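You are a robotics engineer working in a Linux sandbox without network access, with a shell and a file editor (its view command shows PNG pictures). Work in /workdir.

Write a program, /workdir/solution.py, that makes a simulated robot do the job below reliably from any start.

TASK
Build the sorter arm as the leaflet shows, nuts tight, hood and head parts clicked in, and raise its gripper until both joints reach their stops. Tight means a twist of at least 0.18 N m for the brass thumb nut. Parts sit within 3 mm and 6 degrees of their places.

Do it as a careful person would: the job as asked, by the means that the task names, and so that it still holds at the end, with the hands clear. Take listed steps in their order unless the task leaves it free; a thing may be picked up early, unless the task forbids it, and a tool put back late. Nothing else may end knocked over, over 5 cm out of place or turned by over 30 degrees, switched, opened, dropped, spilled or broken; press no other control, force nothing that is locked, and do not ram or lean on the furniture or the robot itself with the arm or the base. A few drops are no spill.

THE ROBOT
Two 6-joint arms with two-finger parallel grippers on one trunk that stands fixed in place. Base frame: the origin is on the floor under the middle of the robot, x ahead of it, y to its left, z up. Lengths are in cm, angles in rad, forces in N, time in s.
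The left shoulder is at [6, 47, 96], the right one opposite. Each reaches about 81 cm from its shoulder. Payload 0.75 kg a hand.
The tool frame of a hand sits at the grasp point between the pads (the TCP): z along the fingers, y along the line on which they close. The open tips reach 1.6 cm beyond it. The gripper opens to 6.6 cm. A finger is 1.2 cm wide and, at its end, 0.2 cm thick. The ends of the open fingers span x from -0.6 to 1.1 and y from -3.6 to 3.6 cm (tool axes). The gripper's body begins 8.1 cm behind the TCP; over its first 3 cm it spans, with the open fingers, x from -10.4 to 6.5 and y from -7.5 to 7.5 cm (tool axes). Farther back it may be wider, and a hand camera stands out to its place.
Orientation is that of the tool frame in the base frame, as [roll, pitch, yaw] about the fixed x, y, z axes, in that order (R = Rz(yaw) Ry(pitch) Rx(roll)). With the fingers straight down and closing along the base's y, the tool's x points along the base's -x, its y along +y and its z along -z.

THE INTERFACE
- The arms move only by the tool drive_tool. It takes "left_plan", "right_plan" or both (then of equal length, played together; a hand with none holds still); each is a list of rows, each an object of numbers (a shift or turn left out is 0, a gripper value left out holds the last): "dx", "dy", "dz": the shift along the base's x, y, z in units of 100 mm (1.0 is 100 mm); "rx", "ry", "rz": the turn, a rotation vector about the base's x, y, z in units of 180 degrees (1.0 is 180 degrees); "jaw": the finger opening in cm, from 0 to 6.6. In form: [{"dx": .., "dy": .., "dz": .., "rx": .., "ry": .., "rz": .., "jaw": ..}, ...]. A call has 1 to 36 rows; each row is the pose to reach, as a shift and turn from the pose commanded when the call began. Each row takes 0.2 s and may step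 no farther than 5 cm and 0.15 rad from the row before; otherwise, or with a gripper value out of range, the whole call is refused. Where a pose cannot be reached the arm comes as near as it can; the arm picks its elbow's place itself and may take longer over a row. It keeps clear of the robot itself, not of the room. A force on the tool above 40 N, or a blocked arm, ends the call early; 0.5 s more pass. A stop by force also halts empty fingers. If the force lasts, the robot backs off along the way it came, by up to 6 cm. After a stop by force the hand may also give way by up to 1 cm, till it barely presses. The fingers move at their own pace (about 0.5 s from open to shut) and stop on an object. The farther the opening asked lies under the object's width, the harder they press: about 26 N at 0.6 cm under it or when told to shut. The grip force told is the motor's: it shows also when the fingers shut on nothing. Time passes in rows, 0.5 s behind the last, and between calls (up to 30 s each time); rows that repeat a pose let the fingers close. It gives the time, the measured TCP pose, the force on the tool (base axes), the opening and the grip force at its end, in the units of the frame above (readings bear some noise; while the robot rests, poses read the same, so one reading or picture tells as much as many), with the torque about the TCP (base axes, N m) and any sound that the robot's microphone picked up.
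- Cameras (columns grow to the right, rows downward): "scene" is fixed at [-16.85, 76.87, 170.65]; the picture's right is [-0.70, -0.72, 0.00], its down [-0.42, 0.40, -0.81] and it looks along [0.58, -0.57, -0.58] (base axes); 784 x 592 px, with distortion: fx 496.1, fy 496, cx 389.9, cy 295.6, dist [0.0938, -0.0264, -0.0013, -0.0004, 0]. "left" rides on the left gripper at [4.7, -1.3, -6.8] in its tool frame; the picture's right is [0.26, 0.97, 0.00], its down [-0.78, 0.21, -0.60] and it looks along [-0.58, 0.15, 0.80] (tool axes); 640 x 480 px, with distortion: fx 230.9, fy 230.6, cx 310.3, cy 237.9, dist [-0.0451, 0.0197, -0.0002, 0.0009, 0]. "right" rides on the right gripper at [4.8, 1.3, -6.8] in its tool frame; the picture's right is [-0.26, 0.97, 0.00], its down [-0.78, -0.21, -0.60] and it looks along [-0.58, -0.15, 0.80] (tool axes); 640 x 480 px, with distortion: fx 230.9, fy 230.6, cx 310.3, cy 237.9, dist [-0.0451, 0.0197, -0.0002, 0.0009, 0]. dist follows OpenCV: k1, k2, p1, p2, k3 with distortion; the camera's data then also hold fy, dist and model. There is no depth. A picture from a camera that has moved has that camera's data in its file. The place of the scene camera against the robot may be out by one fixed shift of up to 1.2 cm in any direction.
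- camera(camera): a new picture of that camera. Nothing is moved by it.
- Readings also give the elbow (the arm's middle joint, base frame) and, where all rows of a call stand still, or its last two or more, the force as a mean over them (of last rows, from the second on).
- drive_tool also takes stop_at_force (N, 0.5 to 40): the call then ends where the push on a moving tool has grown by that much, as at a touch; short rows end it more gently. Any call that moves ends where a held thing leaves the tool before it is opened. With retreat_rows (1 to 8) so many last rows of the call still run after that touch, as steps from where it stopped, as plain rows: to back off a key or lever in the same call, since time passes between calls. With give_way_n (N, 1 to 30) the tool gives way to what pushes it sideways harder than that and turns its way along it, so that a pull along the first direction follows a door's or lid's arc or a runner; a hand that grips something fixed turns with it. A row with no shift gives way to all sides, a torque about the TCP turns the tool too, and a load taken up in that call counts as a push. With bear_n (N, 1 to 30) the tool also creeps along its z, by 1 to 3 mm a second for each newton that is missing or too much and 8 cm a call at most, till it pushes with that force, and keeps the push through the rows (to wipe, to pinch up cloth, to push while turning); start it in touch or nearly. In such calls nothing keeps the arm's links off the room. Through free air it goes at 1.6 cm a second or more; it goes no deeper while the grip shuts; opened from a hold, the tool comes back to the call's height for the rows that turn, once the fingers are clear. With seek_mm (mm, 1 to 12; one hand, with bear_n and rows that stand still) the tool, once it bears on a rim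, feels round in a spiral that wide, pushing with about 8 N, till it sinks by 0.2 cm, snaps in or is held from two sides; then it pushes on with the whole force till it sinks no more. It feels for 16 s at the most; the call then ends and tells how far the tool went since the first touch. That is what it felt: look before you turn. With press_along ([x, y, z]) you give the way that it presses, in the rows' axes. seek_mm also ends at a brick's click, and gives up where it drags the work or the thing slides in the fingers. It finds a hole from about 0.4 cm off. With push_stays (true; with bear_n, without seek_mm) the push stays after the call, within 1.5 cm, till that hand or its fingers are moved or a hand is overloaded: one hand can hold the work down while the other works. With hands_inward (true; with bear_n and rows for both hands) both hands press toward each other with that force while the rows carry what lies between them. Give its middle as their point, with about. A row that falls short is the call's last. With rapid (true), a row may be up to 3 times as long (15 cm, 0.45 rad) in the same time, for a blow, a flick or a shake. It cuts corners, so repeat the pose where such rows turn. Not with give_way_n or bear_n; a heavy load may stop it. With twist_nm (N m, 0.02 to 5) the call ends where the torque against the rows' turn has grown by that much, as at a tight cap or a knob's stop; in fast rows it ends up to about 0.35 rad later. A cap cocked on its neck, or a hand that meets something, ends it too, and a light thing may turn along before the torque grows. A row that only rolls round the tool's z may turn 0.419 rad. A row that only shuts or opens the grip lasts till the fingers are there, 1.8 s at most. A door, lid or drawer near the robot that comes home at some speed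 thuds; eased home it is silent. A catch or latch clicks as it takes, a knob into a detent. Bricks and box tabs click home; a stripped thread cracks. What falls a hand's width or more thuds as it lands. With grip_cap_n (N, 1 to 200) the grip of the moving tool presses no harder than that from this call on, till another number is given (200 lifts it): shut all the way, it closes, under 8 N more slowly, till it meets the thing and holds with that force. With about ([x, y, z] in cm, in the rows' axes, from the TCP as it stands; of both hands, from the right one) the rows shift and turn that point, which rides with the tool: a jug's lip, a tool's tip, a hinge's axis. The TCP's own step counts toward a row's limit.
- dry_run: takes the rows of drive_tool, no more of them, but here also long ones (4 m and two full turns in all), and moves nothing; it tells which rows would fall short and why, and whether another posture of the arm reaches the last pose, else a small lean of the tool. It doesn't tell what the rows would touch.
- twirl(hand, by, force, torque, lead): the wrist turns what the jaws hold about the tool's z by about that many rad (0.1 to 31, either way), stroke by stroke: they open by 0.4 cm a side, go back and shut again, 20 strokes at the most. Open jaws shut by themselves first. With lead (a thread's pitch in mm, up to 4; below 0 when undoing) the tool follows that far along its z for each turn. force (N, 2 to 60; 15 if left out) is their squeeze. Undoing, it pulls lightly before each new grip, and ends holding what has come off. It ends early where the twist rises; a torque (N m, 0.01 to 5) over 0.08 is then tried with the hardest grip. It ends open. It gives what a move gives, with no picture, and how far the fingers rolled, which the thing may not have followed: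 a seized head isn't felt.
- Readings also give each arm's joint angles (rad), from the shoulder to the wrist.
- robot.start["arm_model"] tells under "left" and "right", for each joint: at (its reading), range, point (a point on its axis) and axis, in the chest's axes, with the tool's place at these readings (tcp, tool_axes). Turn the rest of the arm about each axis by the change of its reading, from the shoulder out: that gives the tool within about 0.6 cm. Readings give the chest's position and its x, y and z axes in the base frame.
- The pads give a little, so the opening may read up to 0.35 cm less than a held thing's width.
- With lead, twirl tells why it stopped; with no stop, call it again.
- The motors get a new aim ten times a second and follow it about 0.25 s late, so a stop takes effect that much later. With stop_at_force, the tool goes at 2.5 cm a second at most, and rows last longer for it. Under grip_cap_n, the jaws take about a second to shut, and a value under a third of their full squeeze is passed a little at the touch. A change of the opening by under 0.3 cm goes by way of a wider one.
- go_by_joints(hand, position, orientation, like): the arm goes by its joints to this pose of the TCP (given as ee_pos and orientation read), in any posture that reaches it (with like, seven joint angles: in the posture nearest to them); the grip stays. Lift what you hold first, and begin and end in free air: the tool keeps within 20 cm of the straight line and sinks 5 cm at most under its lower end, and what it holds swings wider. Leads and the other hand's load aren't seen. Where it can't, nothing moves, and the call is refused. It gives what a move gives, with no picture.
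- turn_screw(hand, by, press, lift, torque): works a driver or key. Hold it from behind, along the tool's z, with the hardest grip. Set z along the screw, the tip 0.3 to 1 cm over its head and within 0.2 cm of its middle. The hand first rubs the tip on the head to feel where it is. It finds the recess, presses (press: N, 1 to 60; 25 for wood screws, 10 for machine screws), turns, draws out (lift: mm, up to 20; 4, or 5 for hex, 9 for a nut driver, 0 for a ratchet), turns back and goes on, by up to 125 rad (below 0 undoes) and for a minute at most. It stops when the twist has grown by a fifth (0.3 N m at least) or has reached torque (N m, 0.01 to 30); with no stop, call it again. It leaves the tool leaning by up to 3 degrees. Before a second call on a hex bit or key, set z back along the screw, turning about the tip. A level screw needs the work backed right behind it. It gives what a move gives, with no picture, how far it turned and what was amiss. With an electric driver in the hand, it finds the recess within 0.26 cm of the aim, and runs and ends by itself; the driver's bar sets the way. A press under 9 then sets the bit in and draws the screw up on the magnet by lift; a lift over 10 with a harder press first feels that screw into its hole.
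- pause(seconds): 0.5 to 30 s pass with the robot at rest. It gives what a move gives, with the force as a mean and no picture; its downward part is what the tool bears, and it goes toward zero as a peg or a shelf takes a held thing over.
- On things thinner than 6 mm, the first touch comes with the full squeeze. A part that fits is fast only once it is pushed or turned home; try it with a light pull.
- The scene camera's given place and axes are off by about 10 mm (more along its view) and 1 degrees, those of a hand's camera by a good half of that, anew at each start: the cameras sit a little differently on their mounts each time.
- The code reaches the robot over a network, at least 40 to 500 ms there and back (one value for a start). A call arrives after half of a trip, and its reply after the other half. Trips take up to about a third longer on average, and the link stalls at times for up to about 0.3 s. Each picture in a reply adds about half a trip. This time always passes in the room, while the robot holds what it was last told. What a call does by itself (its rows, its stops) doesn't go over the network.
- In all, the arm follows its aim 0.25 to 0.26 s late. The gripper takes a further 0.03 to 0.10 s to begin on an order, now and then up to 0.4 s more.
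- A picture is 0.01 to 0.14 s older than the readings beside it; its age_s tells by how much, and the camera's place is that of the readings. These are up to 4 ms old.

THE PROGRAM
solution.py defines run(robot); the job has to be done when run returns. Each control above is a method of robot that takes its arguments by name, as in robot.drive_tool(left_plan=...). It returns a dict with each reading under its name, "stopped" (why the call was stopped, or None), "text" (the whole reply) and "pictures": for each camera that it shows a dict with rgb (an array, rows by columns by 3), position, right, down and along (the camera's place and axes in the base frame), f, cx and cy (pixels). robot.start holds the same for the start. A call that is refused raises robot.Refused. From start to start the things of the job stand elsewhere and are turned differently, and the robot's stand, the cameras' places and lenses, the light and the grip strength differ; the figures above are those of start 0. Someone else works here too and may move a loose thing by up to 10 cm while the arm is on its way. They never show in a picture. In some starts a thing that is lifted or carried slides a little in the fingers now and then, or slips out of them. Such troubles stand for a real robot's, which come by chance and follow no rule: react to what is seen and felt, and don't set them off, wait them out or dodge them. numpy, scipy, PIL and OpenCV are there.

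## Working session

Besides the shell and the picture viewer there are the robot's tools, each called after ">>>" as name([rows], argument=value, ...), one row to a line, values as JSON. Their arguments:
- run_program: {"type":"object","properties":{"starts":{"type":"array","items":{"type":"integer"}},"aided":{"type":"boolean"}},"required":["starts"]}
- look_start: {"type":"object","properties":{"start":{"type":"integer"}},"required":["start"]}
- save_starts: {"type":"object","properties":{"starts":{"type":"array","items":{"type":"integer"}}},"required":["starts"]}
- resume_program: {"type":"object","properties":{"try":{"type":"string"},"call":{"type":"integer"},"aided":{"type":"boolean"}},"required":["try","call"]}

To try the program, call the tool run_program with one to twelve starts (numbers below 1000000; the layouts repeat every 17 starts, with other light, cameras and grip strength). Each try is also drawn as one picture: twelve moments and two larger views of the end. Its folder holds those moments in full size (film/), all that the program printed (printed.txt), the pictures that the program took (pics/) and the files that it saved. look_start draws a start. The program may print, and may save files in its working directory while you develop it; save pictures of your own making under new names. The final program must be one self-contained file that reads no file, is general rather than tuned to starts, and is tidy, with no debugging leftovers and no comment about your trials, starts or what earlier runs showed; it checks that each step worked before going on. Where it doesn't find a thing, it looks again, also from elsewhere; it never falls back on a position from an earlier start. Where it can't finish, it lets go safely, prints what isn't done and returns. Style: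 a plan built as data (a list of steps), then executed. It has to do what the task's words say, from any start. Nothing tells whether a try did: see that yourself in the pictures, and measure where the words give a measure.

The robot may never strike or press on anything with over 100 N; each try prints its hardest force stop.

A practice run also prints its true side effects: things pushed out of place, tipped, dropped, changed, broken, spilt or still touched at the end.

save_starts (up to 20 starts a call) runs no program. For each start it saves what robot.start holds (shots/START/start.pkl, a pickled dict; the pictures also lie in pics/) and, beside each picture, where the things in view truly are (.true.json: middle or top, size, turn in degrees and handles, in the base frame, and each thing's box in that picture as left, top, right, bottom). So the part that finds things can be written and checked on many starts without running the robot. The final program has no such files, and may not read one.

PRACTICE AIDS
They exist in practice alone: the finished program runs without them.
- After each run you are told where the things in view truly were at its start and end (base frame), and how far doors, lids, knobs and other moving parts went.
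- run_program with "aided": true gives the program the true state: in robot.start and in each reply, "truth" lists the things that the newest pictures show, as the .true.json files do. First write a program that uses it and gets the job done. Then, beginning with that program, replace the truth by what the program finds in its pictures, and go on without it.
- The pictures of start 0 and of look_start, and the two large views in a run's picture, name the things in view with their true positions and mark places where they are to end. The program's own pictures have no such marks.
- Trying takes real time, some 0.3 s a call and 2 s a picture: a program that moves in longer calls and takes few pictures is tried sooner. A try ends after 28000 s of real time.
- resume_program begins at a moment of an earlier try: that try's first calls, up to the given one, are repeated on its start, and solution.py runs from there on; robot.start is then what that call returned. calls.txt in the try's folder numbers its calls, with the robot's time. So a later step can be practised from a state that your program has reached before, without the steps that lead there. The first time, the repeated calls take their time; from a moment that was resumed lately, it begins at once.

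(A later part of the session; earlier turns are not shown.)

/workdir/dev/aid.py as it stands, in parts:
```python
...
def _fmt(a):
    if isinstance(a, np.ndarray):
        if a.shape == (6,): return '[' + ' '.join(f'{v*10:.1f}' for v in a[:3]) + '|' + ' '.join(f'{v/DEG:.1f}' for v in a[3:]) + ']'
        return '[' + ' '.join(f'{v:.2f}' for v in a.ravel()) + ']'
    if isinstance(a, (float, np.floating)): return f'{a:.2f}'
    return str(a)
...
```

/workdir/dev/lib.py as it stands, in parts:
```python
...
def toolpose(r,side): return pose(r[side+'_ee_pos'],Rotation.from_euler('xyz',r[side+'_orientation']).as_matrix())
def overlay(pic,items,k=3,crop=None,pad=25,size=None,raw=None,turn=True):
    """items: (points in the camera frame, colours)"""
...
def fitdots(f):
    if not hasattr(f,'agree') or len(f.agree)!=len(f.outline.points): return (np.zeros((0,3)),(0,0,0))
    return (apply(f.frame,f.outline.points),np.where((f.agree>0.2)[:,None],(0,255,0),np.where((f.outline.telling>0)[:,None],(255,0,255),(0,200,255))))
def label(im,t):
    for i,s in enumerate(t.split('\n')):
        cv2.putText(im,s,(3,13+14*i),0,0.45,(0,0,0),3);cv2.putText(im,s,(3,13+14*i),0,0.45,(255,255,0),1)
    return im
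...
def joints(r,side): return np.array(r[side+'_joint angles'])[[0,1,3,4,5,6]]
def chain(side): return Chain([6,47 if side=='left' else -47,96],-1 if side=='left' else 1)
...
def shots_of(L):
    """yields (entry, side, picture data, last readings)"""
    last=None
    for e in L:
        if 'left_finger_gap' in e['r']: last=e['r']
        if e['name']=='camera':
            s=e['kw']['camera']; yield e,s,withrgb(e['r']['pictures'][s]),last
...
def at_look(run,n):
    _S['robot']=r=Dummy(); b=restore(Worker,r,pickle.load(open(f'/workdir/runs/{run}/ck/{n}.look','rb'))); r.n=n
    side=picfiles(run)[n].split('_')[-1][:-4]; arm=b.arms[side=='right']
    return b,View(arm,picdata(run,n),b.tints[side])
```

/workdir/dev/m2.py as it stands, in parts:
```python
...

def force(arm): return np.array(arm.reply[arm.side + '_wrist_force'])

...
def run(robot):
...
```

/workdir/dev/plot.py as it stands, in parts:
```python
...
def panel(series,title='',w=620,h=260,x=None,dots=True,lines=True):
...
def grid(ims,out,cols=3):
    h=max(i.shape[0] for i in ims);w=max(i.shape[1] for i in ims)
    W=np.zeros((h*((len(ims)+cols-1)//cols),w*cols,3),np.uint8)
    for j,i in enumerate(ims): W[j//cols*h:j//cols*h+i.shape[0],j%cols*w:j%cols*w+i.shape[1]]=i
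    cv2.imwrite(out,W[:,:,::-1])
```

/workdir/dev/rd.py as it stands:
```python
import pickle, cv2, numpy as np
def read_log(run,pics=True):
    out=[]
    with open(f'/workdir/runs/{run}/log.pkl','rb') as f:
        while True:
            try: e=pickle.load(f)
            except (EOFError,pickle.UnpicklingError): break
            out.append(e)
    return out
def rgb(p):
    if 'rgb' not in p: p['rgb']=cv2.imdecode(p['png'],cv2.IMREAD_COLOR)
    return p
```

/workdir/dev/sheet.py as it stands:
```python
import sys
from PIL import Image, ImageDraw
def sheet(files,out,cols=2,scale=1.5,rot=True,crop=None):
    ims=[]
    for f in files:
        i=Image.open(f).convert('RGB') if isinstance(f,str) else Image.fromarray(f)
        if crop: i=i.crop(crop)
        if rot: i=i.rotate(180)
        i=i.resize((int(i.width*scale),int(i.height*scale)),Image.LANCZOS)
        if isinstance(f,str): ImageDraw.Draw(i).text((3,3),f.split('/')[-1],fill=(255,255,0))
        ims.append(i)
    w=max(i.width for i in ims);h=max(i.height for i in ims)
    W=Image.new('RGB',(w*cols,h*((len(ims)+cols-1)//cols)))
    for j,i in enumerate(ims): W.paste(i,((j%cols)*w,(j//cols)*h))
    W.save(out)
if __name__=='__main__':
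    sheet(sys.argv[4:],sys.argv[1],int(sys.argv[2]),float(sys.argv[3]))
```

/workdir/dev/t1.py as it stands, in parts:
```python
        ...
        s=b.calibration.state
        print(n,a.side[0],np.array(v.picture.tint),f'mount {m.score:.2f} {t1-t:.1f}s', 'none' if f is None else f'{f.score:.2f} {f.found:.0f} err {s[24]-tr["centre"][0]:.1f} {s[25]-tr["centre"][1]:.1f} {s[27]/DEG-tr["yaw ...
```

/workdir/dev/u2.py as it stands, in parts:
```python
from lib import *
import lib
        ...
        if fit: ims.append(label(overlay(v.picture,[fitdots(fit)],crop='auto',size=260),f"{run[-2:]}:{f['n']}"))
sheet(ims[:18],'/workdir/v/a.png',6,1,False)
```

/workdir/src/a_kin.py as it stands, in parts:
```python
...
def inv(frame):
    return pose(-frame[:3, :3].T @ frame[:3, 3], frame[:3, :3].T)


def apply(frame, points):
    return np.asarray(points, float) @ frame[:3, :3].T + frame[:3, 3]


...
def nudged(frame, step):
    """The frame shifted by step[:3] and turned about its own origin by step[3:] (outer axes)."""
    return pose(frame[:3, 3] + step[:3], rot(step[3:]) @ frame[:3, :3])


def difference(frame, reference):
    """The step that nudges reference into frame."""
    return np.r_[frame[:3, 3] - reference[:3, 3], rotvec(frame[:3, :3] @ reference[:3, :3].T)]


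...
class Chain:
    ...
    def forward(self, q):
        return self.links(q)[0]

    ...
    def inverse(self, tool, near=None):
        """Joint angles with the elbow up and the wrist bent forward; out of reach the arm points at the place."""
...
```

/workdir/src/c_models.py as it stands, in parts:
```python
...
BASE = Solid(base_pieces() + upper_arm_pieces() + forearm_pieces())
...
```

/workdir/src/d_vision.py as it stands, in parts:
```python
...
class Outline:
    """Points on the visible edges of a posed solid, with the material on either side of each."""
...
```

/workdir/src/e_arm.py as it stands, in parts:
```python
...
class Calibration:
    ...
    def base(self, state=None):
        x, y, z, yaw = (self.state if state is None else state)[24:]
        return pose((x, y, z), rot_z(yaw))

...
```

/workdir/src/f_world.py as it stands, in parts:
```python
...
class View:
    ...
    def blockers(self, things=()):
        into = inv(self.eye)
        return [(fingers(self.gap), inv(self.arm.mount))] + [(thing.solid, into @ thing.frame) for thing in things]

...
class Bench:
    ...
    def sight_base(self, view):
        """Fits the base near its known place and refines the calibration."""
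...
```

>>> run_program(starts=[21,24,16], aided=true)

```text
start 21: the program ran to its end; ended at 539 s after 258 calls; force stops 0; side effects: arm nut0 is still touched; picture: runs/012_start21/film.png
truly, at the start (base frame, cm): sorter arm base middle [41.5, 6.0, 81.4], turned -90.0 degrees; large servo middle [35.8, 49.3, 76.6], turned -90.0 degrees; servo strap middle [43.2, 47.1, 76.5], turned -90.0 degrees; large servo middle [34.2, 38.1, 76.6], turned 87.0 degrees; servo strap middle [48.2, 47.2, 76.5], turned -90.0 degrees; turret servo middle [33.3, -20.4, 78.4], turned -176.0 degrees; servo board middle [45.4, -17.6, 76.9], turned 141.0 degrees; battery pack middle [39.7, -29.7, 76.4], turned -90.0 degrees; brass thumb nut middle [45.3, 36.3, 76.1], turned -117.0 degrees; brass thumb nut middle [48.6, 31.3, 76.2], turned 84.0 degrees; board hood middle [39.6, -49.1, 76.5], turned -48.0 degrees; wrist servo middle [45.6, -37.8, 77.0], turned -130.0 degrees; wrist camera middle [47.0, -46.0, 77.2], turned 105.0 degrees; claw gripper middle [45.6, -30.2, 76.5], turned -96.0 degrees; upper arm middle [42.5, 10.2, 89.7], turned to -0.0 degrees (shut 0.0, open 30.0); forearm middle [42.5, -1.8, 87.8], turned to -0.0 degrees (shut 0.0, open 25.0)
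truly, at the end (base frame, cm): sorter arm base middle [41.5, 6.0, 81.4], turned -90.0 degrees; large servo middle [47.3, 14.8, 83.5], turned 90.0 degrees; servo strap middle [37.5, 13.8, 85.7], turned -88.0 degrees; large servo middle [37.7, 14.8, 83.5], turned -90.0 degrees; servo strap middle [48.4, 14.8, 85.1], turned -90.0 degrees; turret servo middle [41.5, 21.3, 80.1], turned -90.0 degrees; servo board middle [45.4, -17.6, 76.9], turned 141.0 degrees; battery pack middle [35.6, -5.7, 78.1], turned -90.0 degrees; brass thumb nut middle [45.3, 36.2, 80.0], turned -117.0 degrees; brass thumb nut middle [48.6, 31.3, 76.2], turned 84.0 degrees; board hood middle [39.6, -49.1, 76.5], turned -48.0 degrees; wrist servo middle [45.6, -37.8, 77.0], turned -130.0 degrees; wrist camera middle [47.0, -46.0, 77.2], turned 105.0 degrees; claw gripper middle [45.6, -30.2, 76.5], turned -96.0 degrees; grey servo tray middle [40.7, 43.1, 75.6], turned -90.0 degrees; short five-millimetre bolt middle [55.2, 49.1, 75.3], turned -50.0 degrees
truly, parts that move: upper arm turns from 0 (shut) to 30 (open) degrees: -0 at the start, -0 to -0 on the way, -0 at the end; forearm turns from 0 (shut) to 25 (open) degrees: -0 at the start, -0 to -0 on the way, -0 at the end; controller power button slides from 0 (shut) to 2 (open) mm: -0 at the start, -0 to -0 on the way, -0 at the end
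8 the left arm does not reach

start 24: the program ran to its end; ended at 79 s after 31 calls; force stops 0; side effects: none; picture: runs/012_start24/film.png
truly, at the start (base frame, cm): sorter arm base middle [41.5, 6.0, 81.4], turned -90.0 degrees; large servo middle [34.3, 49.0, 76.6], turned -121.0 degrees; servo strap middle [43.6, 47.8, 76.5], turned -95.0 degrees; large servo middle [34.5, 39.6, 76.6], turned 85.0 degrees; servo strap middle [48.5, 47.3, 76.5], turned -95.0 degrees; turret servo middle [38.3, -20.0, 78.4], turned -10.0 degrees; servo board middle [41.6, -44.3, 75.8], turned 7.0 degrees; battery pack middle [34.6, -28.1, 76.4], turned -89.0 degrees; brass thumb nut middle [39.9, 37.8, 76.1], turned 83.0 degrees; brass thumb nut middle [47.1, 31.9, 76.2], turned 105.0 degrees; board hood middle [46.6, -27.2, 76.9], turned 48.0 degrees; wrist servo middle [49.9, -18.9, 77.0], turned -179.0 degrees; wrist camera middle [48.2, -50.5, 77.2], turned 165.0 degrees; claw gripper middle [36.3, -37.2, 76.5], turned 151.0 degrees; upper arm middle [42.5, 10.2, 89.7], turned to -0.0 degrees (shut 0.0, open 30.0); forearm middle [42.5, -1.8, 87.8], turned to -0.0 degrees (shut 0.0, open 25.0)
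truly, at the end (base frame, cm): sorter arm base middle [41.5, 6.0, 81.4], turned -90.0 degrees; large servo middle [34.3, 49.0, 76.6], turned -121.0 degrees; servo strap middle [43.6, 47.8, 76.5], turned -95.0 degrees; large servo middle [34.5, 39.6, 76.6], turned 85.0 degrees; servo strap middle [48.5, 47.3, 76.5], turned -95.0 degrees; turret servo middle [38.3, -20.0, 78.4], turned -10.0 degrees; servo board middle [41.6, -44.3, 75.8], turned 7.0 degrees; battery pack middle [34.6, -28.1, 76.4], turned -89.0 degrees; brass thumb nut middle [39.9, 37.8, 76.1], turned 83.0 degrees; brass thumb nut middle [47.1, 31.9, 76.2], turned 105.0 degrees; board hood middle [46.6, -27.2, 76.9], turned 48.0 degrees; wrist servo middle [49.9, -18.9, 77.0], turned -179.0 degrees; wrist camera middle [48.2, -50.5, 77.2], turned 165.0 degrees; claw gripper middle [36.3, -37.2, 76.5], turned 151.0 degrees; cream head tray middle [41.2, -28.9, 75.6], turned -89.0 degrees; forearm middle [42.5, -1.8, 87.8], turned to -0.0 degrees (shut 0.0, open 25.0)
truly, parts that move: upper arm turns from 0 (shut) to 30 (open) degrees: -0 at the start, -0 to -0 on the way, -0 at the end; forearm turns from 0 (shut) to 25 (open) degrees: -0 at the start, -0 to -0 on the way, -0 at the end
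2 the fingers did not close on it

start 16: the program ran to its end; ended at 73 s after 30 calls; force stops 0; side effects: none; picture: runs/012_start16/film.png
truly, at the start (base frame, cm): sorter arm base middle [36.5, 6.1, 81.4], turned -90.0 degrees; large servo middle [39.4, 32.8, 76.6], turned -12.0 degrees; servo strap middle [39.1, 44.5, 76.5], turned -90.0 degrees; large servo middle [30.9, 35.5, 76.6], turned 90.0 degrees; servo strap middle [44.1, 44.5, 76.5], turned -90.0 degrees; turret servo middle [31.6, -18.6, 78.4], turned -113.0 degrees; servo board middle [43.8, -18.6, 76.9], turned 0.0 degrees; battery pack middle [29.9, -28.5, 76.4], turned -90.0 degrees; brass thumb nut middle [30.0, 56.2, 75.7], turned 150.0 degrees; brass thumb nut middle [23.5, 44.2, 75.7], turned 134.0 degrees; board hood middle [38.4, -31.7, 76.9], turned 52.0 degrees; wrist servo middle [24.8, -15.9, 76.6], turned -25.0 degrees; wrist camera middle [39.5, -50.4, 77.2], turned 111.0 degrees; claw gripper middle [29.7, -42.4, 76.5], turned -108.0 degrees; upper arm middle [37.5, 10.2, 89.7], turned to -0.0 degrees (shut 0.0, open 30.0); forearm middle [37.5, -1.8, 87.8], turned to -0.0 degrees (shut 0.0, open 25.0)
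truly, at the end (base frame, cm): sorter arm base middle [36.5, 6.1, 81.4], turned -90.0 degrees; large servo middle [39.4, 32.8, 76.6], turned -12.0 degrees; servo strap middle [39.1, 44.5, 76.5], turned -90.0 degrees; large servo middle [30.9, 35.5, 76.6], turned 90.0 degrees; servo strap middle [44.1, 44.5, 76.5], turned -90.0 degrees; turret servo middle [31.6, -18.7, 78.4], turned -113.0 degrees; servo board middle [43.8, -18.6, 76.9], turned 0.0 degrees; battery pack middle [29.9, -28.5, 76.4], turned -90.0 degrees; brass thumb nut middle [30.0, 56.2, 75.7], turned 150.0 degrees; brass thumb nut middle [23.5, 44.2, 75.7], turned 134.0 degrees; board hood middle [38.4, -31.7, 76.9], turned 52.0 degrees; wrist servo middle [24.8, -15.9, 76.6], turned -25.0 degrees; wrist camera middle [39.5, -50.4, 77.2], turned 111.0 degrees; claw gripper middle [29.7, -42.4, 76.5], turned -108.0 degrees; cream head tray middle [36.5, -29.5, 75.6], turned -90.0 degrees; forearm middle [37.5, -1.8, 87.8], turned to -0.0 degrees (shut 0.0, open 25.0)
truly, parts that move: upper arm turns from 0 (shut) to 30 (open) degrees: -0 at the start, -0 to -0 on the way, -0 at the end; forearm turns from 0 (shut) to 25 (open) degrees: -0 at the start, -0 to -0 on the way, -0 at the end
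2 the fingers did not close on it
```

```bash
cd /workdir && for s in 21 24 16; do tail -n +4 runs/012_start$s/notes.txt | grep -v MARK | cut -c1-110; echo; done
```

```text
20 turret servo right -0/10 1.64 relay
29  at [-0.2 -0.6 -1.3|0.3 0.3 0.1]
30  gap 0.02 32.60
32  held 0.79 [-0.0 0.1 0.3|-0.5 0.0 -0.2] 0.02
34   see 0.67 0.78 [-1.7 -0.3 23.7|-0.8 0.1 0.2] T[-2.6 -1.0 24.0|t1 1.0]
39   see 0.83 0.56 [-0.9 -2.1 9.0|0.9 0.3 3.2] T[-1.6 -2.0 9.0|t0 4.0]
44   see 0.82 0.59 [-0.7 0.5 8.7|-0.2 0.1 1.1] T[-1.6 1.0 8.0|t0 1.0]
46   see 0.74 0.35 [-1.2 -2.1 0.1|-3.6 0.1 0.9] T[-2.6 -0.0 0.0|t0 0.0]
48   see 0.77 0.58 [-3.2 -2.9 -1.3|-3.4 1.1 0.8] T[-3.6 -0.0 0.0|t1 1.0]
50 turret servo left -0/20 1.20 
59  at [1.2 0.4 -3.3|-0.7 0.1 1.1]
63  at [1.5 2.4 -4.6|-0.7 0.0 0.2]
66  at [2.5 1.7 -6.9|-0.4 0.0 -0.3]
67  gap 0.01 32.60
69  held 0.87 [1.8 -0.0 2.3|0.4 -2.3 0.4] 0.00
72   see 0.67 0.66 [-2.4 3.4 37.4|0.1 -0.5 -0.4] T[-1.5 4.0 36.0|t2 1.0]
76   see 0.69 0.59 [-0.4 -0.5 21.8|-0.0 -0.0 -0.4] T[0.5 0.0 21.0|t2 1.0]
78   see 0.71 0.74 [-0.0 -0.4 12.0|-0.7 0.2 0.0] T[0.5 0.0 11.0|t1 0.0]
80   see 0.69 0.71 [0.6 0.0 0.4|-0.7 1.2 -0.5] T[1.5 1.0 0.0|t3 0.0]
83  done 0.55 [0.8 -1.2 0.0|0.0 -0.1 -0.6] T[0.5 0.0 0.0|t0 0.0]
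83 battery right -0/-3 1.68 
92  at [0.4 -0.7 -0.4|-0.3 0.1 -0.0]
93  gap -0.06 33.50
95  held 1.00 [0.1 -0.1 0.0|0.1 -0.0 -0.0] -0.06
97   see 0.56 0.99 [-3.2 1.3 26.4|0.4 0.5 0.0] T[-3.6 1.0 28.0|t1 0.0]
102   see 0.74 0.97 [1.7 -0.2 9.6|-0.6 -0.3 0.1] T[1.4 0.0 10.0|t1 0.0]
107   see 0.59 0.97 [-0.5 -0.7 11.2|-0.1 -0.2 0.1] T[-0.6 -1.0 12.0|t1 0.0]
109   see 0.61 0.92 [-1.4 -0.2 1.0|-0.9 0.3 0.0] T[-0.6 0.0 2.0|t1 0.0]
111   see 0.62 0.86 [-1.4 -0.0 -0.2|-0.8 0.1 0.0] T[-0.6 0.0 0.0|t1 0.0]
114  done 0.99 [-0.7 0.0 -1.3|-0.8 0.0 0.0] T[-0.6 1.0 0.0|t0 0.0]
114 large servo left -90/0 0.65 
122  at [-1.2 -0.3 0.8|0.1 -0.0 -0.3]
123  gap -0.05 33.00
125  held 0.94 [-0.1 0.1 1.1|0.0 3.1 0.0] -0.05
127   see 0.73 0.75 [1.7 0.1 22.4|0.2 -0.2 0.0] T[1.5 -0.0 22.5|t1 0.0]
132   see 0.76 0.76 [-0.8 -0.1 13.3|-0.0 0.1 -0.2] T[-1.5 -0.0 13.5|t1 0.0]
134   see 0.78 0.91 [0.3 2.1 9.3|0.5 0.1 -0.1] T[-0.5 2.0 9.5|t1 0.0]
140   see 0.76 0.76 [-1.0 -0.2 18.4|-0.2 -0.2 0.5] T[-1.5 -0.0 18.5|t1 0.0]
142   see 0.80 0.77 [0.7 0.1 16.1|0.3 0.0 -0.1] T[0.5 -0.0 16.5|t1 0.0]
144   see 0.73 0.80 [0.2 0.3 5.7|0.1 0.7 -0.7] T[-0.5 -0.0 6.5|t1 0.0]
146   see 0.55 0.78 [0.5 -0.1 -0.0|-0.2 -0.0 -0.0] T[-0.5 -0.0 0.5|t1 0.0]
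149  done 0.86 [-0.3 -0.6 -0.7|0.5 0.0 0.1] T[-0.5 -1.0 -0.5|t0 0.0]
149 large servo left 90/10 0.88 
156  at [-0.2 0.2 -0.4|0.1 -0.1 0.1]
157  gap -0.07 33.00
159  held 0.86 [-0.2 0.0 0.3|-0.1 0.4 0.0] -0.07
162   see None 0.78 [-0.6 -1.1 28.9|-0.1 0.4 -0.1] T[-0.5 0.0 28.5|t1 0.0]
167   see 0.47 0.84 [1.6 0.8 15.4|0.2 -0.6 0.3] T[1.5 1.0 15.5|t1 0.0]
171   see 0.44 0.84 [0.3 -0.1 15.5|-0.0 -0.1 0.0] T[-0.5 1.0 15.5|t1 0.0]
173   see 0.48 0.80 [0.3 0.2 4.6|0.1 0.1 -0.1] T[-0.5 1.0 4.5|t1 0.0]
175   see 0.42 0.77 [0.5 0.5 0.1|0.7 0.1 0.1] T[0.5 1.0 0.5|t1 0.0]
178  done 0.76 [0.3 0.1 -0.9|0.3 0.0 0.0] T[0.5 1.0 -0.5|t0 0.0]
178 strap left -0/0 1.00 
187  at [-0.0 -0.6 0.7|0.0 0.0 -0.3]
188  gap -0.07 32.50
190  held 0.88 [0.1 -0.1 0.2|-0.0 0.2 -0.3] -0.07
192   see 0.67 0.83 [0.3 0.7 32.7|0.3 -0.5 -0.0] T[0.5 0.8 31.5|t1 0.0]
197   see 0.63 0.84 [0.3 0.4 16.4|0.1 0.3 0.1] T[-0.5 0.8 16.5|t1 0.0]
199   see 0.60 0.84 [1.2 1.2 11.3|0.2 0.2 -0.1] T[0.5 0.8 11.5|t1 0.0]
204   see 0.61 0.84 [0.2 0.4 16.7|0.0 0.7 -0.1] T[-0.5 0.8 16.5|t1 0.0]
206   see 0.64 0.89 [-0.3 1.0 5.1|0.3 0.1 0.0] T[-0.5 0.8 4.5|t1 0.0]
208   see 0.64 0.82 [-0.1 1.4 1.5|0.3 -0.0 0.1] T[-0.5 0.8 1.5|t1 0.0]
211  done 0.94 [-1.2 1.4 -0.9|0.2 0.2 -0.5] T[-0.5 0.8 -0.5|t0 0.0]
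211 strap left -0/3 1.15 
219  at [0.9 0.4 -1.2|-0.2 0.1 0.0]
220  gap -0.09 33.10
222  held 0.87 [0.1 -0.1 0.1|0.1 -0.0 -0.1] -0.09
224   see None 0.85 [0.2 -2.1 28.6|-0.2 -0.1 -0.5] T[0.5 -2.8 27.5|t0 0.0]
228   see 0.88 0.82 [1.1 -0.7 13.6|-0.5 -0.3 0.1] T[0.5 -0.8 13.5|t0 0.0]
229   see 0.80 0.82 [1.7 -1.1 12.8|-0.6 -0.2 0.1] T[0.5 -0.8 13.5|t0 0.0]
234   see 0.65 0.85 [3.2 -4.5 8.3|-1.5 2.1 -0.9] T[0.5 -2.8 10.5|t2 -1.0]
239   see 0.63 0.71 [7.3 -11.7 4.7|-3.0 2.3 -2.1] T[1.5 -4.8 10.5|t2 -2.0]
241   see 0.65 0.60 [15.1 -6.5 0.4|1.2 1.7 -1.0] T[6.5 -0.8 10.5|t4 -1.0]
243   see 0.72 0.72 [23.4 -12.5 -10.7|1.3 1.8 0.5] T[10.5 2.2 10.5|t2 0.0]
246  done None [32.6 -62.2 -44.1|0.0 0.0 0.0] T[9.5 8.2 5.5|t90 2.0]
246 thumb nut left -90/-10 3.44 
255  at [0.9 -0.1 0.6|-0.0 0.4 -0.1]
256  gap -0.14 33.40
258  held 0.66 [-0.8 0.2 1.2|-0.1 -1.1 -0.1] -0.14
258 TROUBLE the left arm does not reach

20 turret servo right -90/0 1.33 relay
29  at [0.7 -1.1 -1.3|0.0 0.4 0.5]
30  gap 0.61 32.30
31 TROUBLE the fingers did not close on it

20 turret servo right -90/0 1.02 relay
28  at [0.5 1.1 -0.5|-0.0 -0.1 0.1]
29  gap 0.60 33.10
30 TROUBLE the fingers did not close on it
```

```bash
cd /workdir/dev && cat > sb.py <<'EOF'
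from lib import *
# usage: sb.py size run:n ...  re-runs sight_base at looks and draws it
args=sys.argv[1:]; size=int(args.pop(0)); ims=[]
for a in args:
    p=a.split(':')
    if '_' in p[0]: run=p.pop(0).replace('_','_start')
    b,v=at_look(run,int(p[0])); guess=inv(v.eye)@b.calibration.base()
    o=Outline(v.picture,BASE,guess,v.blockers([q for q in b.parts if q.seated or q is v.arm.held]))
    f=b.sight_base(v); v.picture.rgb=255*(v.picture.rgb/255)**0.75
    ims.append(label(overlay(v.picture,[fitdots(f) if f else (apply(guess,o.points),(255,0,0))],crop=(0,0,640,480),size=size),f'{run[-2:]}:{p[0]} '+(f'{f.score:.2f} {f.found:.0f} '+_fmt(f.step) if f else '')))
sheet(ims,'/workdir/v/a.png',max(1,1600//size),1,False)
EOF
sed -i 's/^from lib import \*$/from lib import *\nfrom lib import _fmt/' sb.py; rm ../v/a.png; python sb.py 780 012_21:162 224 228 234
```

```text
(no output)
```

View /workdir/v/a.png

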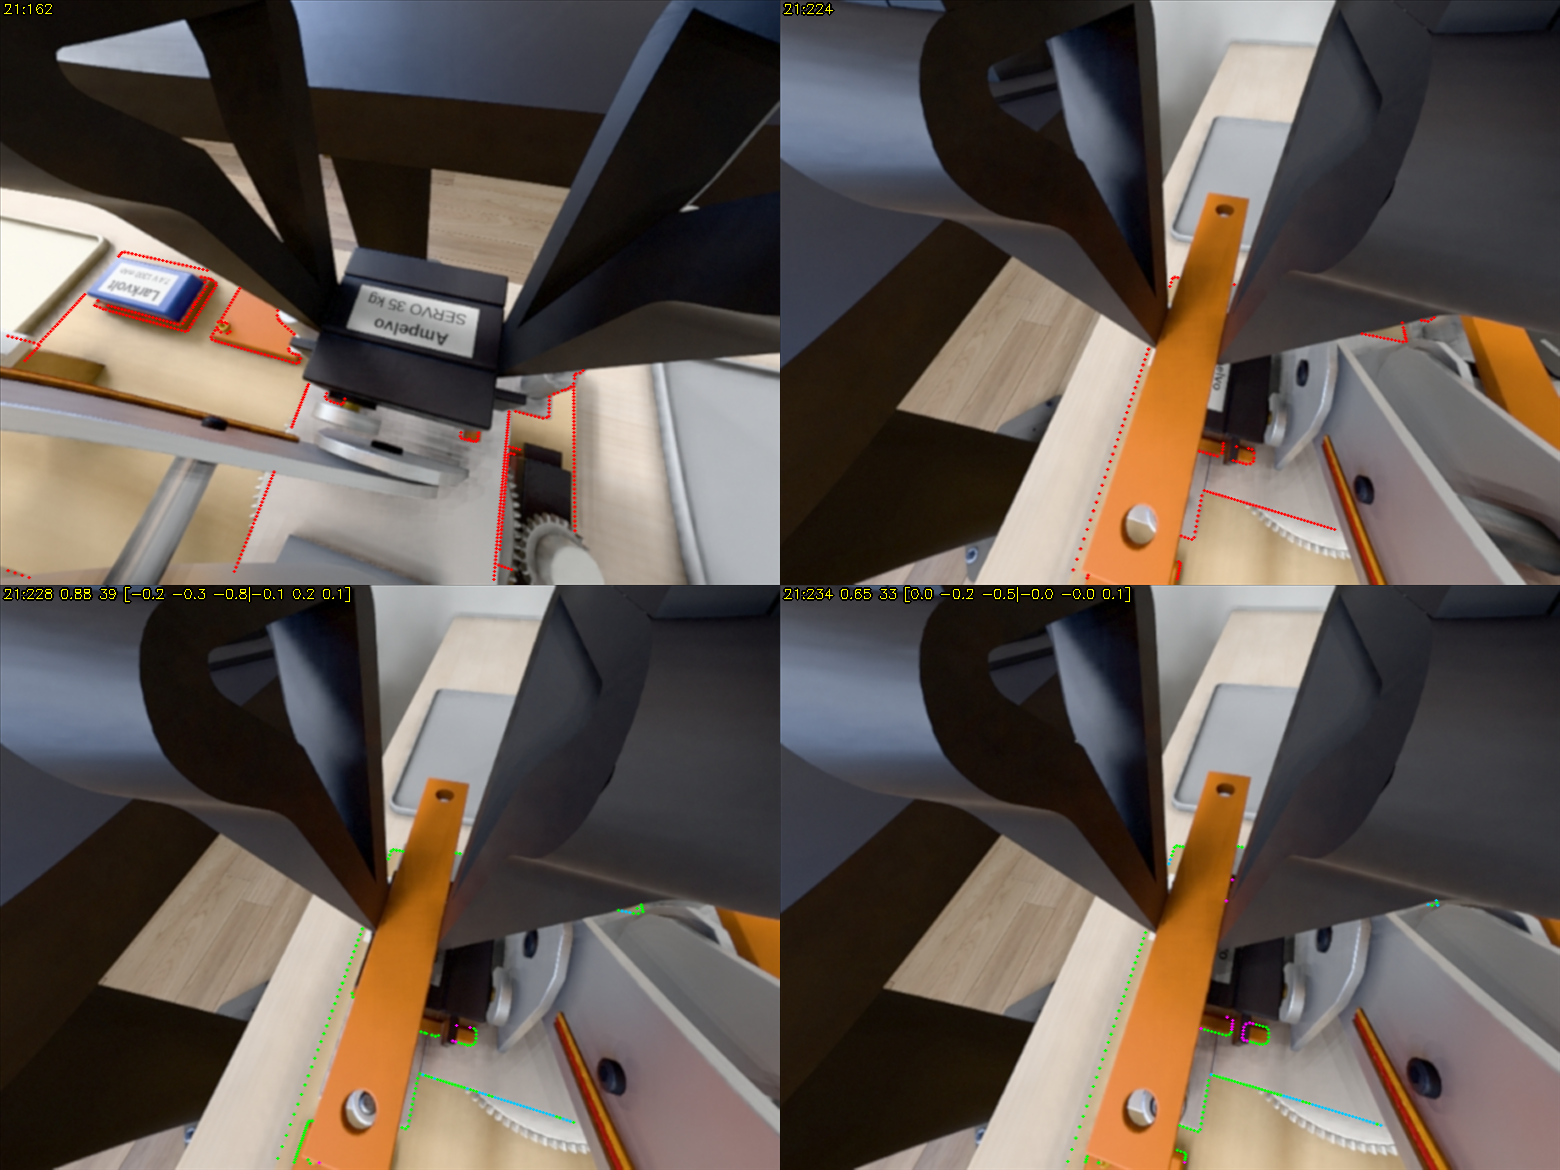

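```bash
cd /workdir/dev && cat > calls.py <<'EOF'
from lib import *
from lib import _fmt
run=sys.argv[1].replace('_','_start'); side={'l':'left','r':'right'}[sys.argv[2]]; a,b=int(sys.argv[3]),int(sys.argv[4]); last=None
for e in read_log(run):
    r=e['r']
    if side+'_ee_pos' in r:
        T=toolpose(r,side)
        if a<=e['n']<=b:
            rows=e['kw'].get(side+'_plan',[]); row=rows[-1] if rows else {}
            print(e['n'],e['name'][:5],len(rows),'cmd',_fmt(np.array([row.get(k,0)*s for k,s in zip(('dx','dy','dz','rx','ry','rz'),(10,10,10,np.pi,np.pi,np.pi))])),'got',_fmt(difference(T,last)),'F',np.array(r[side+'_wrist_force']),'g',r[side+'_finger_gap'],{k:v for k,v in e['kw'].items() if 'plan' not in k} or '',r['stopped'] or '')
        last=T
    elif a<=e['n']<=b: print(e['n'],e['name'])
EOF
python calls.py 012_21 l 224 243; python calls.py 012_21 l 55 67; rm ../v/a.png; python show.py 400 012_21:59 63 66 69 012_24:29 012_16:28 012_21:29 32
```

```text
224 camera
225 drive 3 cmd [1.8 0.5 -13.9|-0.3 0.3 0.5] got [2.1 0.6 -14.2|-0.2 0.1 0.2] F [-0.4  0.5  1.4] g 1.69  
226 drive 5 cmd [-0.5 -0.5 -0.5|0.1 0.0 0.0] got [-1.0 0.5 -1.9|0.2 0.0 -0.0] F [ 0.5 -0.8  1.1] g 1.69  
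227 drive 5 cmd [0.2 -0.9 0.9|-0.1 0.0 0.0] got [0.8 -1.3 2.0|-0.4 -0.0 0.3] F [-1.5  0.3  1.1] g 1.69  
228 camera
229 camera
230 drive 6 cmd [-1.7 0.4 -3.7|-0.8 1.0 -0.8] got [-0.7 0.8 -3.3|-0.6 1.0 -0.7] F [ 0.3 -1.1  1.9] g 1.69  
231 drive 7 cmd [-0.8 -0.3 -0.4|-0.1 0.1 -0.1] got [-0.4 0.1 -0.5|-0.1 -0.2 -0.4] F [ 0.2 -0.9  1.7] g 1.69  
232 drive 7 cmd [-0.5 -0.3 -0.1|0.0 0.2 0.2] got [-0.8 -3.1 0.9|-0.3 0.2 0.1] F [-0.3 -1.2  2.8] g 1.69  
233 drive 7 cmd [0.0 1.8 -0.7|0.2 0.1 0.1] got [-0.3 2.1 -1.2|0.5 0.1 0.2] F [ 1.1 -0.3  6.6] g 1.69  
234 camera
235 drive 6 cmd [-2.4 0.3 -4.8|-3.7 1.9 -0.4] got [-1.4 1.7 -0.8|-4.2 1.9 0.0] F [-0.9  2.  11.1] g 1.69  
236 drive 7 cmd [-0.7 -0.9 -2.7|0.3 -0.0 -0.3] got [0.1 -3.0 -0.2|0.3 -0.4 -0.5] F [-1.9  1.7 16.6] g 1.69  
237 drive 7 cmd [-0.8 1.2 -2.6|0.1 0.2 0.0] got [0.1 1.1 -0.4|-0.1 0.0 0.2] F [-1.3  1.7 16.1] g 1.69  
238 drive 7 cmd [-0.8 0.4 -2.3|0.2 0.2 -0.2] got [-1.6 0.1 -0.5|-0.2 0.2 -0.1] F [-3.4  3.5 20.5] g 1.69  
239 camera
240 drive 5 cmd [5.7 -4.1 0.6|-3.6 -3.8 2.2] got [3.4 -5.1 -1.0|-3.1 -3.2 1.1] F [-6.5  6.6 20.7] g 1.69  
241 camera
242 drive 7 cmd [-6.9 -3.8 -25.6|-1.4 1.8 -0.2] got [1.9 -5.7 -9.9|-3.2 -0.0 0.2] F [-4.8  8.1 37. ] g 1.7  
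243 camera
55 camera
56 drive 5 cmd [1.2 0.1 -0.7|-0.0 0.2 -0.8] got [0.5 -1.2 -1.5|-0.1 0.3 -1.3] F [ 1.  -2.2  0.6] g 2.68  
57 drive 5 cmd [0.7 0.9 1.1|0.1 -0.0 0.3] got [0.5 0.3 4.9|0.1 -0.2 0.6] F [-0.5  1.6  1.3] g 2.68  
58 drive 3 cmd [0.4 0.3 -17.4|-0.0 0.1 -0.2] got [0.5 -0.1 -15.3|-0.4 0.0 -0.3] F [0.5 0.2 0.5] g 2.68  
59 camera
60 drive 7 cmd [0.1 -0.2 14.6|-0.1 -0.1 1.3] got [0.9 2.0 10.4|0.5 0.2 1.6] F [0.4 1.1 1.1] g 2.68  
61 drive 5 cmd [-0.6 -1.0 0.8|-0.2 -0.1 -0.2] got [-1.7 -1.2 -2.5|-0.2 0.1 -0.4] F [ 1.  -2.7  1.1] g 2.68  
62 drive 3 cmd [0.7 -0.5 -12.5|-0.0 -0.1 -0.0] got [0.5 -2.5 -6.3|-0.5 -0.1 -0.1] F [-0.4 -0.1  0.9] g 2.68  
63 camera
64 drive 7 cmd [-0.2 0.5 15.3|0.0 0.0 0.4] got [-0.1 1.5 8.2|0.5 0.1 -0.0] F [ 0.7 -3.1  0.7] g 2.68  
65 drive 3 cmd [0.3 0.3 -13.6|0.0 -0.1 0.3] got [0.5 -0.8 -5.5|-0.4 -0.1 0.3] F [-0.2 -0.4  1.2] g 2.68  
66 camera
67 drive 3 cmd [0.0 0.0 0.0|0.0 0.0 0.0] got [0.9 -0.5 -1.2|-0.1 -0.3 -0.2] F [ 1.2 -1.9  7. ] g 1.45  
```

View /workdir/v/a.png

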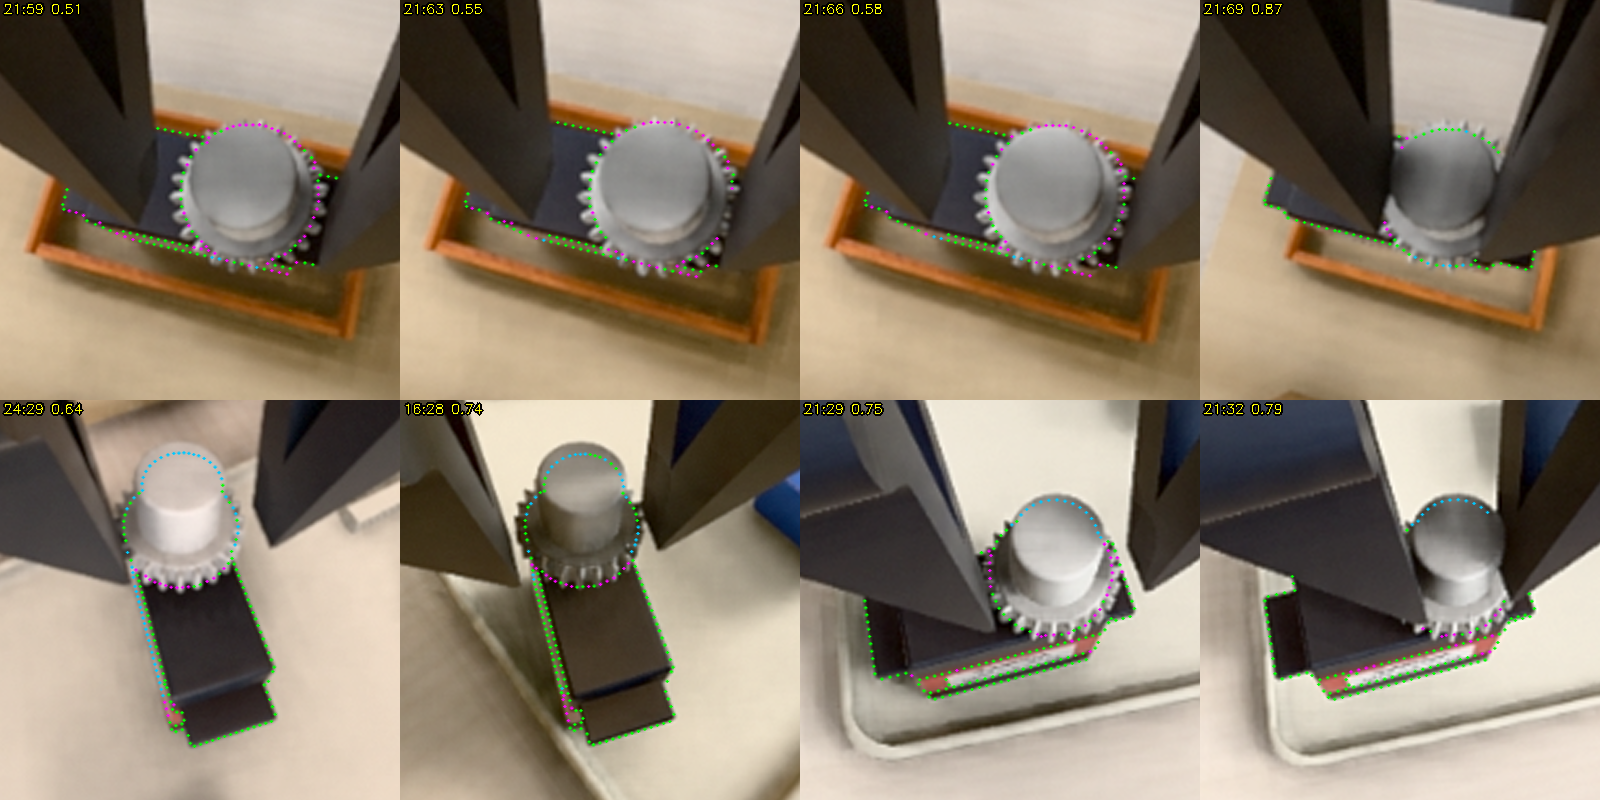

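```bash
cd /workdir/dev && cat > fr1.py <<'EOF'
from lib import *
def data(runs):
    out=[]
    for run in runs:
        L=read_log(run)
        for side in ('left','right'):
            ch=chain(side); cmd=None; q=None
            for e in L:
                r=e['r']
                if side+'_ee_pos' not in r: continue
                T=toolpose(r,side); qn=ch.inverse(T,joints(r,side))
                if cmd is None: cmd=T; q=qn; continue
                rows=e['kw'].get(side+'_plan')
                if e['name']!='drive_tool' and e['kw'].get('hand')==side: cmd=T; q=qn; continue
                if not rows: q=qn; continue
                path=[nudged(cmd,np.array([row.get(k,0)*s for k,s in zip(('dx','dy','dz','rx','ry','rz'),(10,10,10,np.pi,np.pi,np.pi))])) for row in rows]
                o=np.array([ch.inverse(p,qn) for p in [cmd]+path]); cmd=path[-1]
                if r['stopped'] or 'short' in r['text']: cmd=T
                else: out.append(dict(run=run,side=side,n=e['n'],o=o,q=qn,q0=q,F=np.array(r[side+'_wrist_force']),tq=np.array(r[side+'_torque'])))
                q=qn
    return out
if __name__=='__main__':
    D=data(['012_start21','010_start20','010_start16','011_start21','011_start24'])
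    for run in ('012_start21','010_start20','010_start16'):
      for side in ('left','right'):
        print(run,side)
        S=[d for d in D if d['run']==run and d['side']==side]
        for j in range(6):
            s=''
            for sg in (1,-1):
                v=np.array([((d['o'][-1,j]-d['q'][j])*1000) for d in S if sg*(d['q'][j]-d['q0'][j])>0.004 and sg*(d['o'][-1,j]-d['o'][-3,j])>0])
                s+=f'  {sg:+d}: n={len(v)} {np.median(v):.1f} ~{1.48*np.median(abs(v-np.median(v))):.1f}' if len(v) else ''
            print(' ',j,s)
EOF
python fr1.py; cat plot.py | head -30
```

```text
012_start21 left
  0   +1: n=8 -5.3 ~4.8  -1: n=14 -2.0 ~9.7
  1   +1: n=44 10.3 ~15.3  -1: n=18 -11.5 ~17.1
  2   +1: n=50 2.3 ~14.5  -1: n=18 -7.0 ~22.1
  3   +1: n=36 17.2 ~14.6  -1: n=10 -6.5 ~24.4
  4   +1: n=16 -7.1 ~17.9  -1: n=59 -14.5 ~20.6
  5   +1: n=23 13.6 ~11.9  -1: n=28 -8.2 ~23.7
012_start21 right
  0   +1: n=5 1.7 ~5.3  -1: n=4 2.0 ~4.9
  1   +1: n=17 6.8 ~14.4  -1: n=8 -10.4 ~17.5
  2   +1: n=18 9.7 ~18.4  -1: n=7 -2.6 ~9.7
  3   +1: n=7 -10.5 ~12.7  -1: n=10 -9.4 ~4.1
  4   +1: n=7 -27.8 ~30.7  -1: n=22 -35.7 ~20.9
  5   +1: n=12 13.6 ~8.5  -1: n=10 14.7 ~11.8
010_start20 left
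  0   +1: n=2 -3.3 ~6.9  -1: n=5 2.7 ~8.9
  1   +1: n=7 21.9 ~3.8  -1: n=4 -6.9 ~3.1
  2   +1: n=5 9.2 ~1.8  -1: n=3 -7.6 ~22.9
  3   +1: n=5 -7.6 ~8.4  -1: n=4 -4.2 ~1.0
  4   +1: n=4 -6.9 ~12.2  -1: n=7 0.5 ~2.8
  5   +1: n=4 5.1 ~9.4  -1: n=5 4.5 ~7.1
010_start20 right
  0   +1: n=3 4.8 ~9.8  -1: n=3 5.8 ~0.4
  1   +1: n=9 8.6 ~5.3  -1: n=5 -14.5 ~2.4
  2   +1: n=7 15.6 ~8.2  -1: n=5 8.9 ~10.8
  3   +1: n=6 -18.4 ~12.5  -1: n=4 -18.5 ~7.6
  4   +1: n=4 -34.9 ~13.4  -1: n=9 -34.3 ~19.0
  5   +1: n=6 15.3 ~12.5  -1: n=7 21.0 ~17.9
010_start16 left
  0   +1: n=3 -6.6 ~8.4  -1: n=4 -0.3 ~7.1
  1   +1: n=5 12.4 ~2.9  -1: n=5 -3.4 ~6.8
  2   +1: n=6 8.6 ~9.1  -1: n=4 2.2 ~8.6
  3   +1: n=4 -4.1 ~12.6  -1: n=3 -0.4 ~4.7
  4   +1: n=4 -18.5 ~13.1  -1: n=6 -14.4 ~8.1
  5   +1: n=5 -10.0 ~34.3  -1: n=4 -5.8 ~9.9
010_start16 right
  0   +1: n=4 6.0 ~7.9  -1: n=4 -0.3 ~15.7
  1   +1: n=7 13.0 ~5.8  -1: n=5 0.2 ~3.9
  2   +1: n=11 4.8 ~13.2  -1: n=2 4.1 ~6.1
  3   +1: n=6 -20.2 ~14.1  -1: n=4 -19.2 ~9.9
  4   +1: n=3 -37.1 ~10.2  -1: n=11 -20.3 ~6.1
  5   +1: n=4 10.9 ~19.3  -1: n=6 25.6 ~18.4
import numpy as np, cv2
COL=[(200,0,0),(0,140,0),(0,0,220),(200,0,200),(0,160,200),(100,100,100),(0,0,0)]
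def panel(series,title='',w=620,h=260,x=None,dots=True,lines=True):
    im=np.full((h,w,3),255,np.uint8)
    ys=np.concatenate([np.asarray(s,float).ravel() for s in series]); lo,hi=np.nanmin(ys),np.nanmax(ys); hi+=1e-9
    xs=[np.arange(len(s)) if x is None else np.asarray(x[i] if isinstance(x,list) else x,float) for i,s in enumerate(series)]
    x0=min(a.min() for a in xs); x1=max(a.max() for a in xs)+1e-9
    f=lambda a,b:(int(45+(a-x0)/(x1-x0)*(w-55)),int(h-20-(b-lo)/(hi-lo)*(h-40)))
    st=10**np.floor(np.log10((hi-lo)/2)); st*=2 if (hi-lo)/st>10 else 1
    for v in np.arange(np.ceil(lo/st)*st,hi,st):
        cv2.line(im,f(x0,v),f(x1,v),(150,150,150) if abs(v)<1e-9 else (225,225,225)); cv2.putText(im,f'{v:.3g}',(2,f(x0,v)[1]+4),0,0.38,(0,0,0))
    cv2.putText(im,f'{x0:.3g}',(45,h-4),0,0.38,(0,0,0));cv2.putText(im,f'{x1:.3g}',(w-45,h-4),0,0.38,(0,0,0))
    for k,(a,s) in enumerate(zip(xs,series)):
        p=[f(u,v) for u,v in zip(a,s) if np.isfinite(v)]
        if lines: cv2.polylines(im,[np.array(p)],False,COL[k%7],1,cv2.LINE_AA)
        if dots:
            for q in p: cv2.circle(im,q,2,COL[k%7],-1)
    cv2.putText(im,title,(50,13),0,0.45,(0,0,0))
    return im
def grid(ims,out,cols=3):
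    h=max(i.shape[0] for i in ims);w=max(i.shape[1] for i in ims)
    W=np.zeros((h*((len(ims)+cols-1)//cols),w*cols,3),np.uint8)
    for j,i in enumerate(ims): W[j//cols*h:j//cols*h+i.shape[0],j%cols*w:j%cols*w+i.shape[1]]=i
    cv2.imwrite(out,W[:,:,::-1])
```

```bash
cd /workdir/dev && cat > fr2.py <<'EOF'
from fr1 import *
D=[d for d in data(['012_start21']) if d['side']=='left']; n=[d['n'] for d in D]; ch=chain('left')
E=np.array([difference(ch.forward(d['o'][-1]),ch.forward(d['q'])) for d in D]); J=np.array([d['o'][-1]-d['q'] for d in D])*1000
grid([panel(E[:,:3].T*10,'xyz mm',800,300,x=n),panel(E[:,3:].T*1000,'rot mrad',800,300,x=n),panel(J[:,:3].T,'j012',800,300,x=n),panel(J[:,3:].T,'j345',800,300,x=n)],'../v/a.png',2)
print({l.split(':')[0][:60] for e in read_log('012_start21') for l in e['r'].get('text','').split('\n')})
EOF
python fr2.py
```

```text
Traceback (most recent call last):
  File "/workdir/dev/fr2.py", line 4, in <module>
    grid([panel(E[:,:3].T*10,'xyz mm',800,300,x=n),panel(E[:,3:].T*1000,'rot mrad',800,300,x=n),panel(J[:,:3].T,'j012',800,300,x=n),panel(J[:,3:].T,'j345',800,300,x=n)],'../v/a.png',2)
          ~~~~~^^^^^^^^^^^^^^^^^^^^^^^^^^^^^^^^^^^
  File "/workdir/dev/plot.py", line 14, in panel
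    p=[f(u,v) for u,v in zip(a,s) if np.isfinite(v)]
                         ~~~^^^^^
TypeError: iteration over a 0-d array
```

View /workdir/v/a.png

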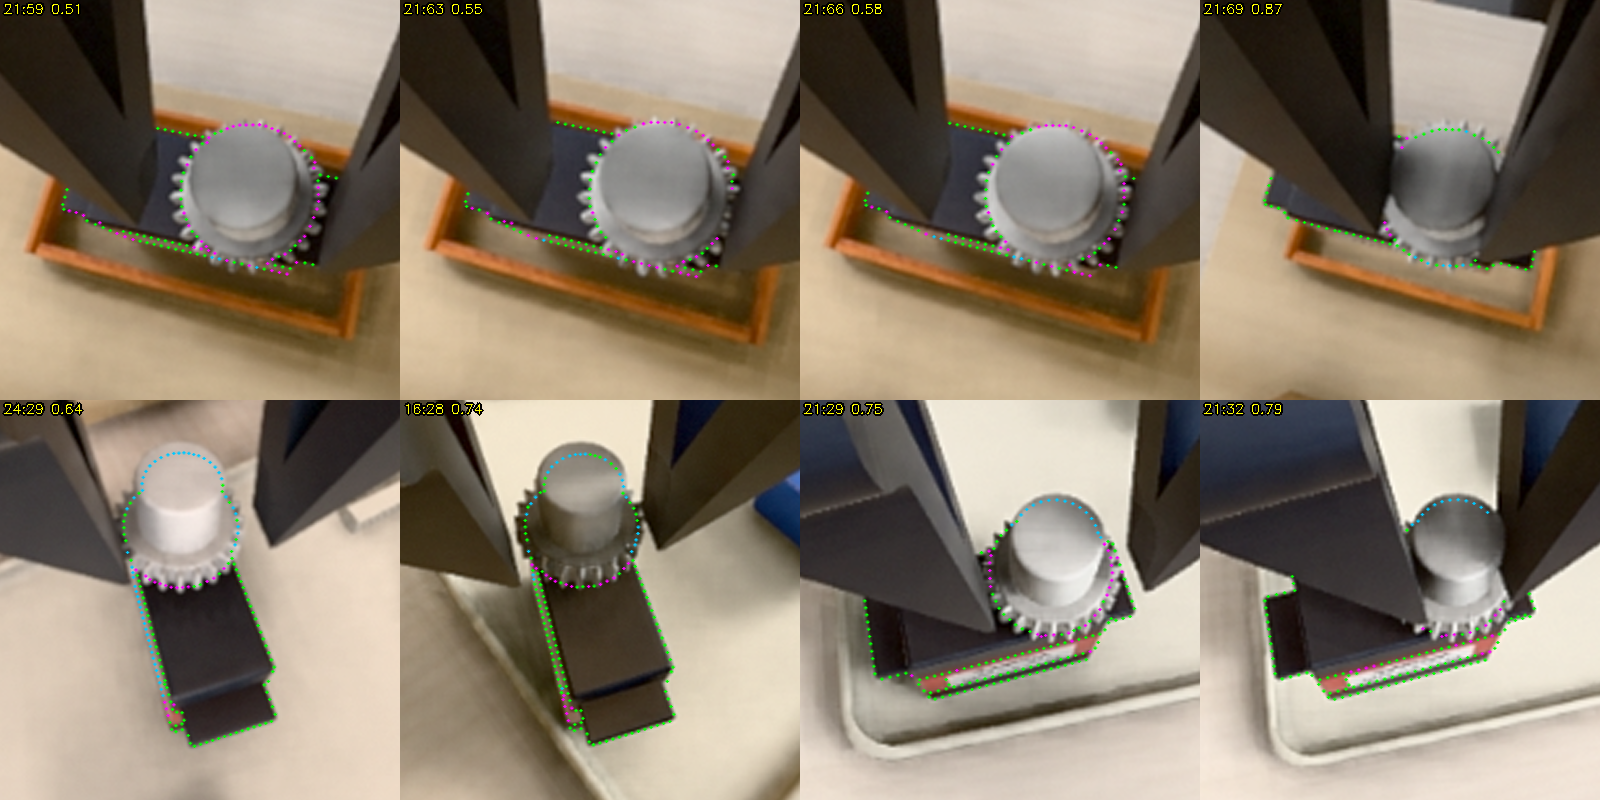

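```bash
cd /workdir/dev && rm ../v/a.png; sed -i "s/n=\[d\['n'\] for d in D\]/n=np.array([d['n'] for d in D])/" fr2.py; python fr2.py
```

```text
{'left_joint angles', 'left_elbow', 'right_ee_pos', "left joints allow a turn about the tool's z of", 'right_wrist_force', 'left_wrist_force', 'right_elbow', 'right_finger_gap', 'left_ee_pos', 'left_finger_gap', 't', 'left_torque', 'right_joint angles', 'right_gripper_force', 'right_torque', 'left_mean force', 'right_mean force', 'left_orientation', 'right_orientation', "right joints allow a turn about the tool's z of", 'taken', 'left_gripper_force', 'chest axes', 'chest position'}
```

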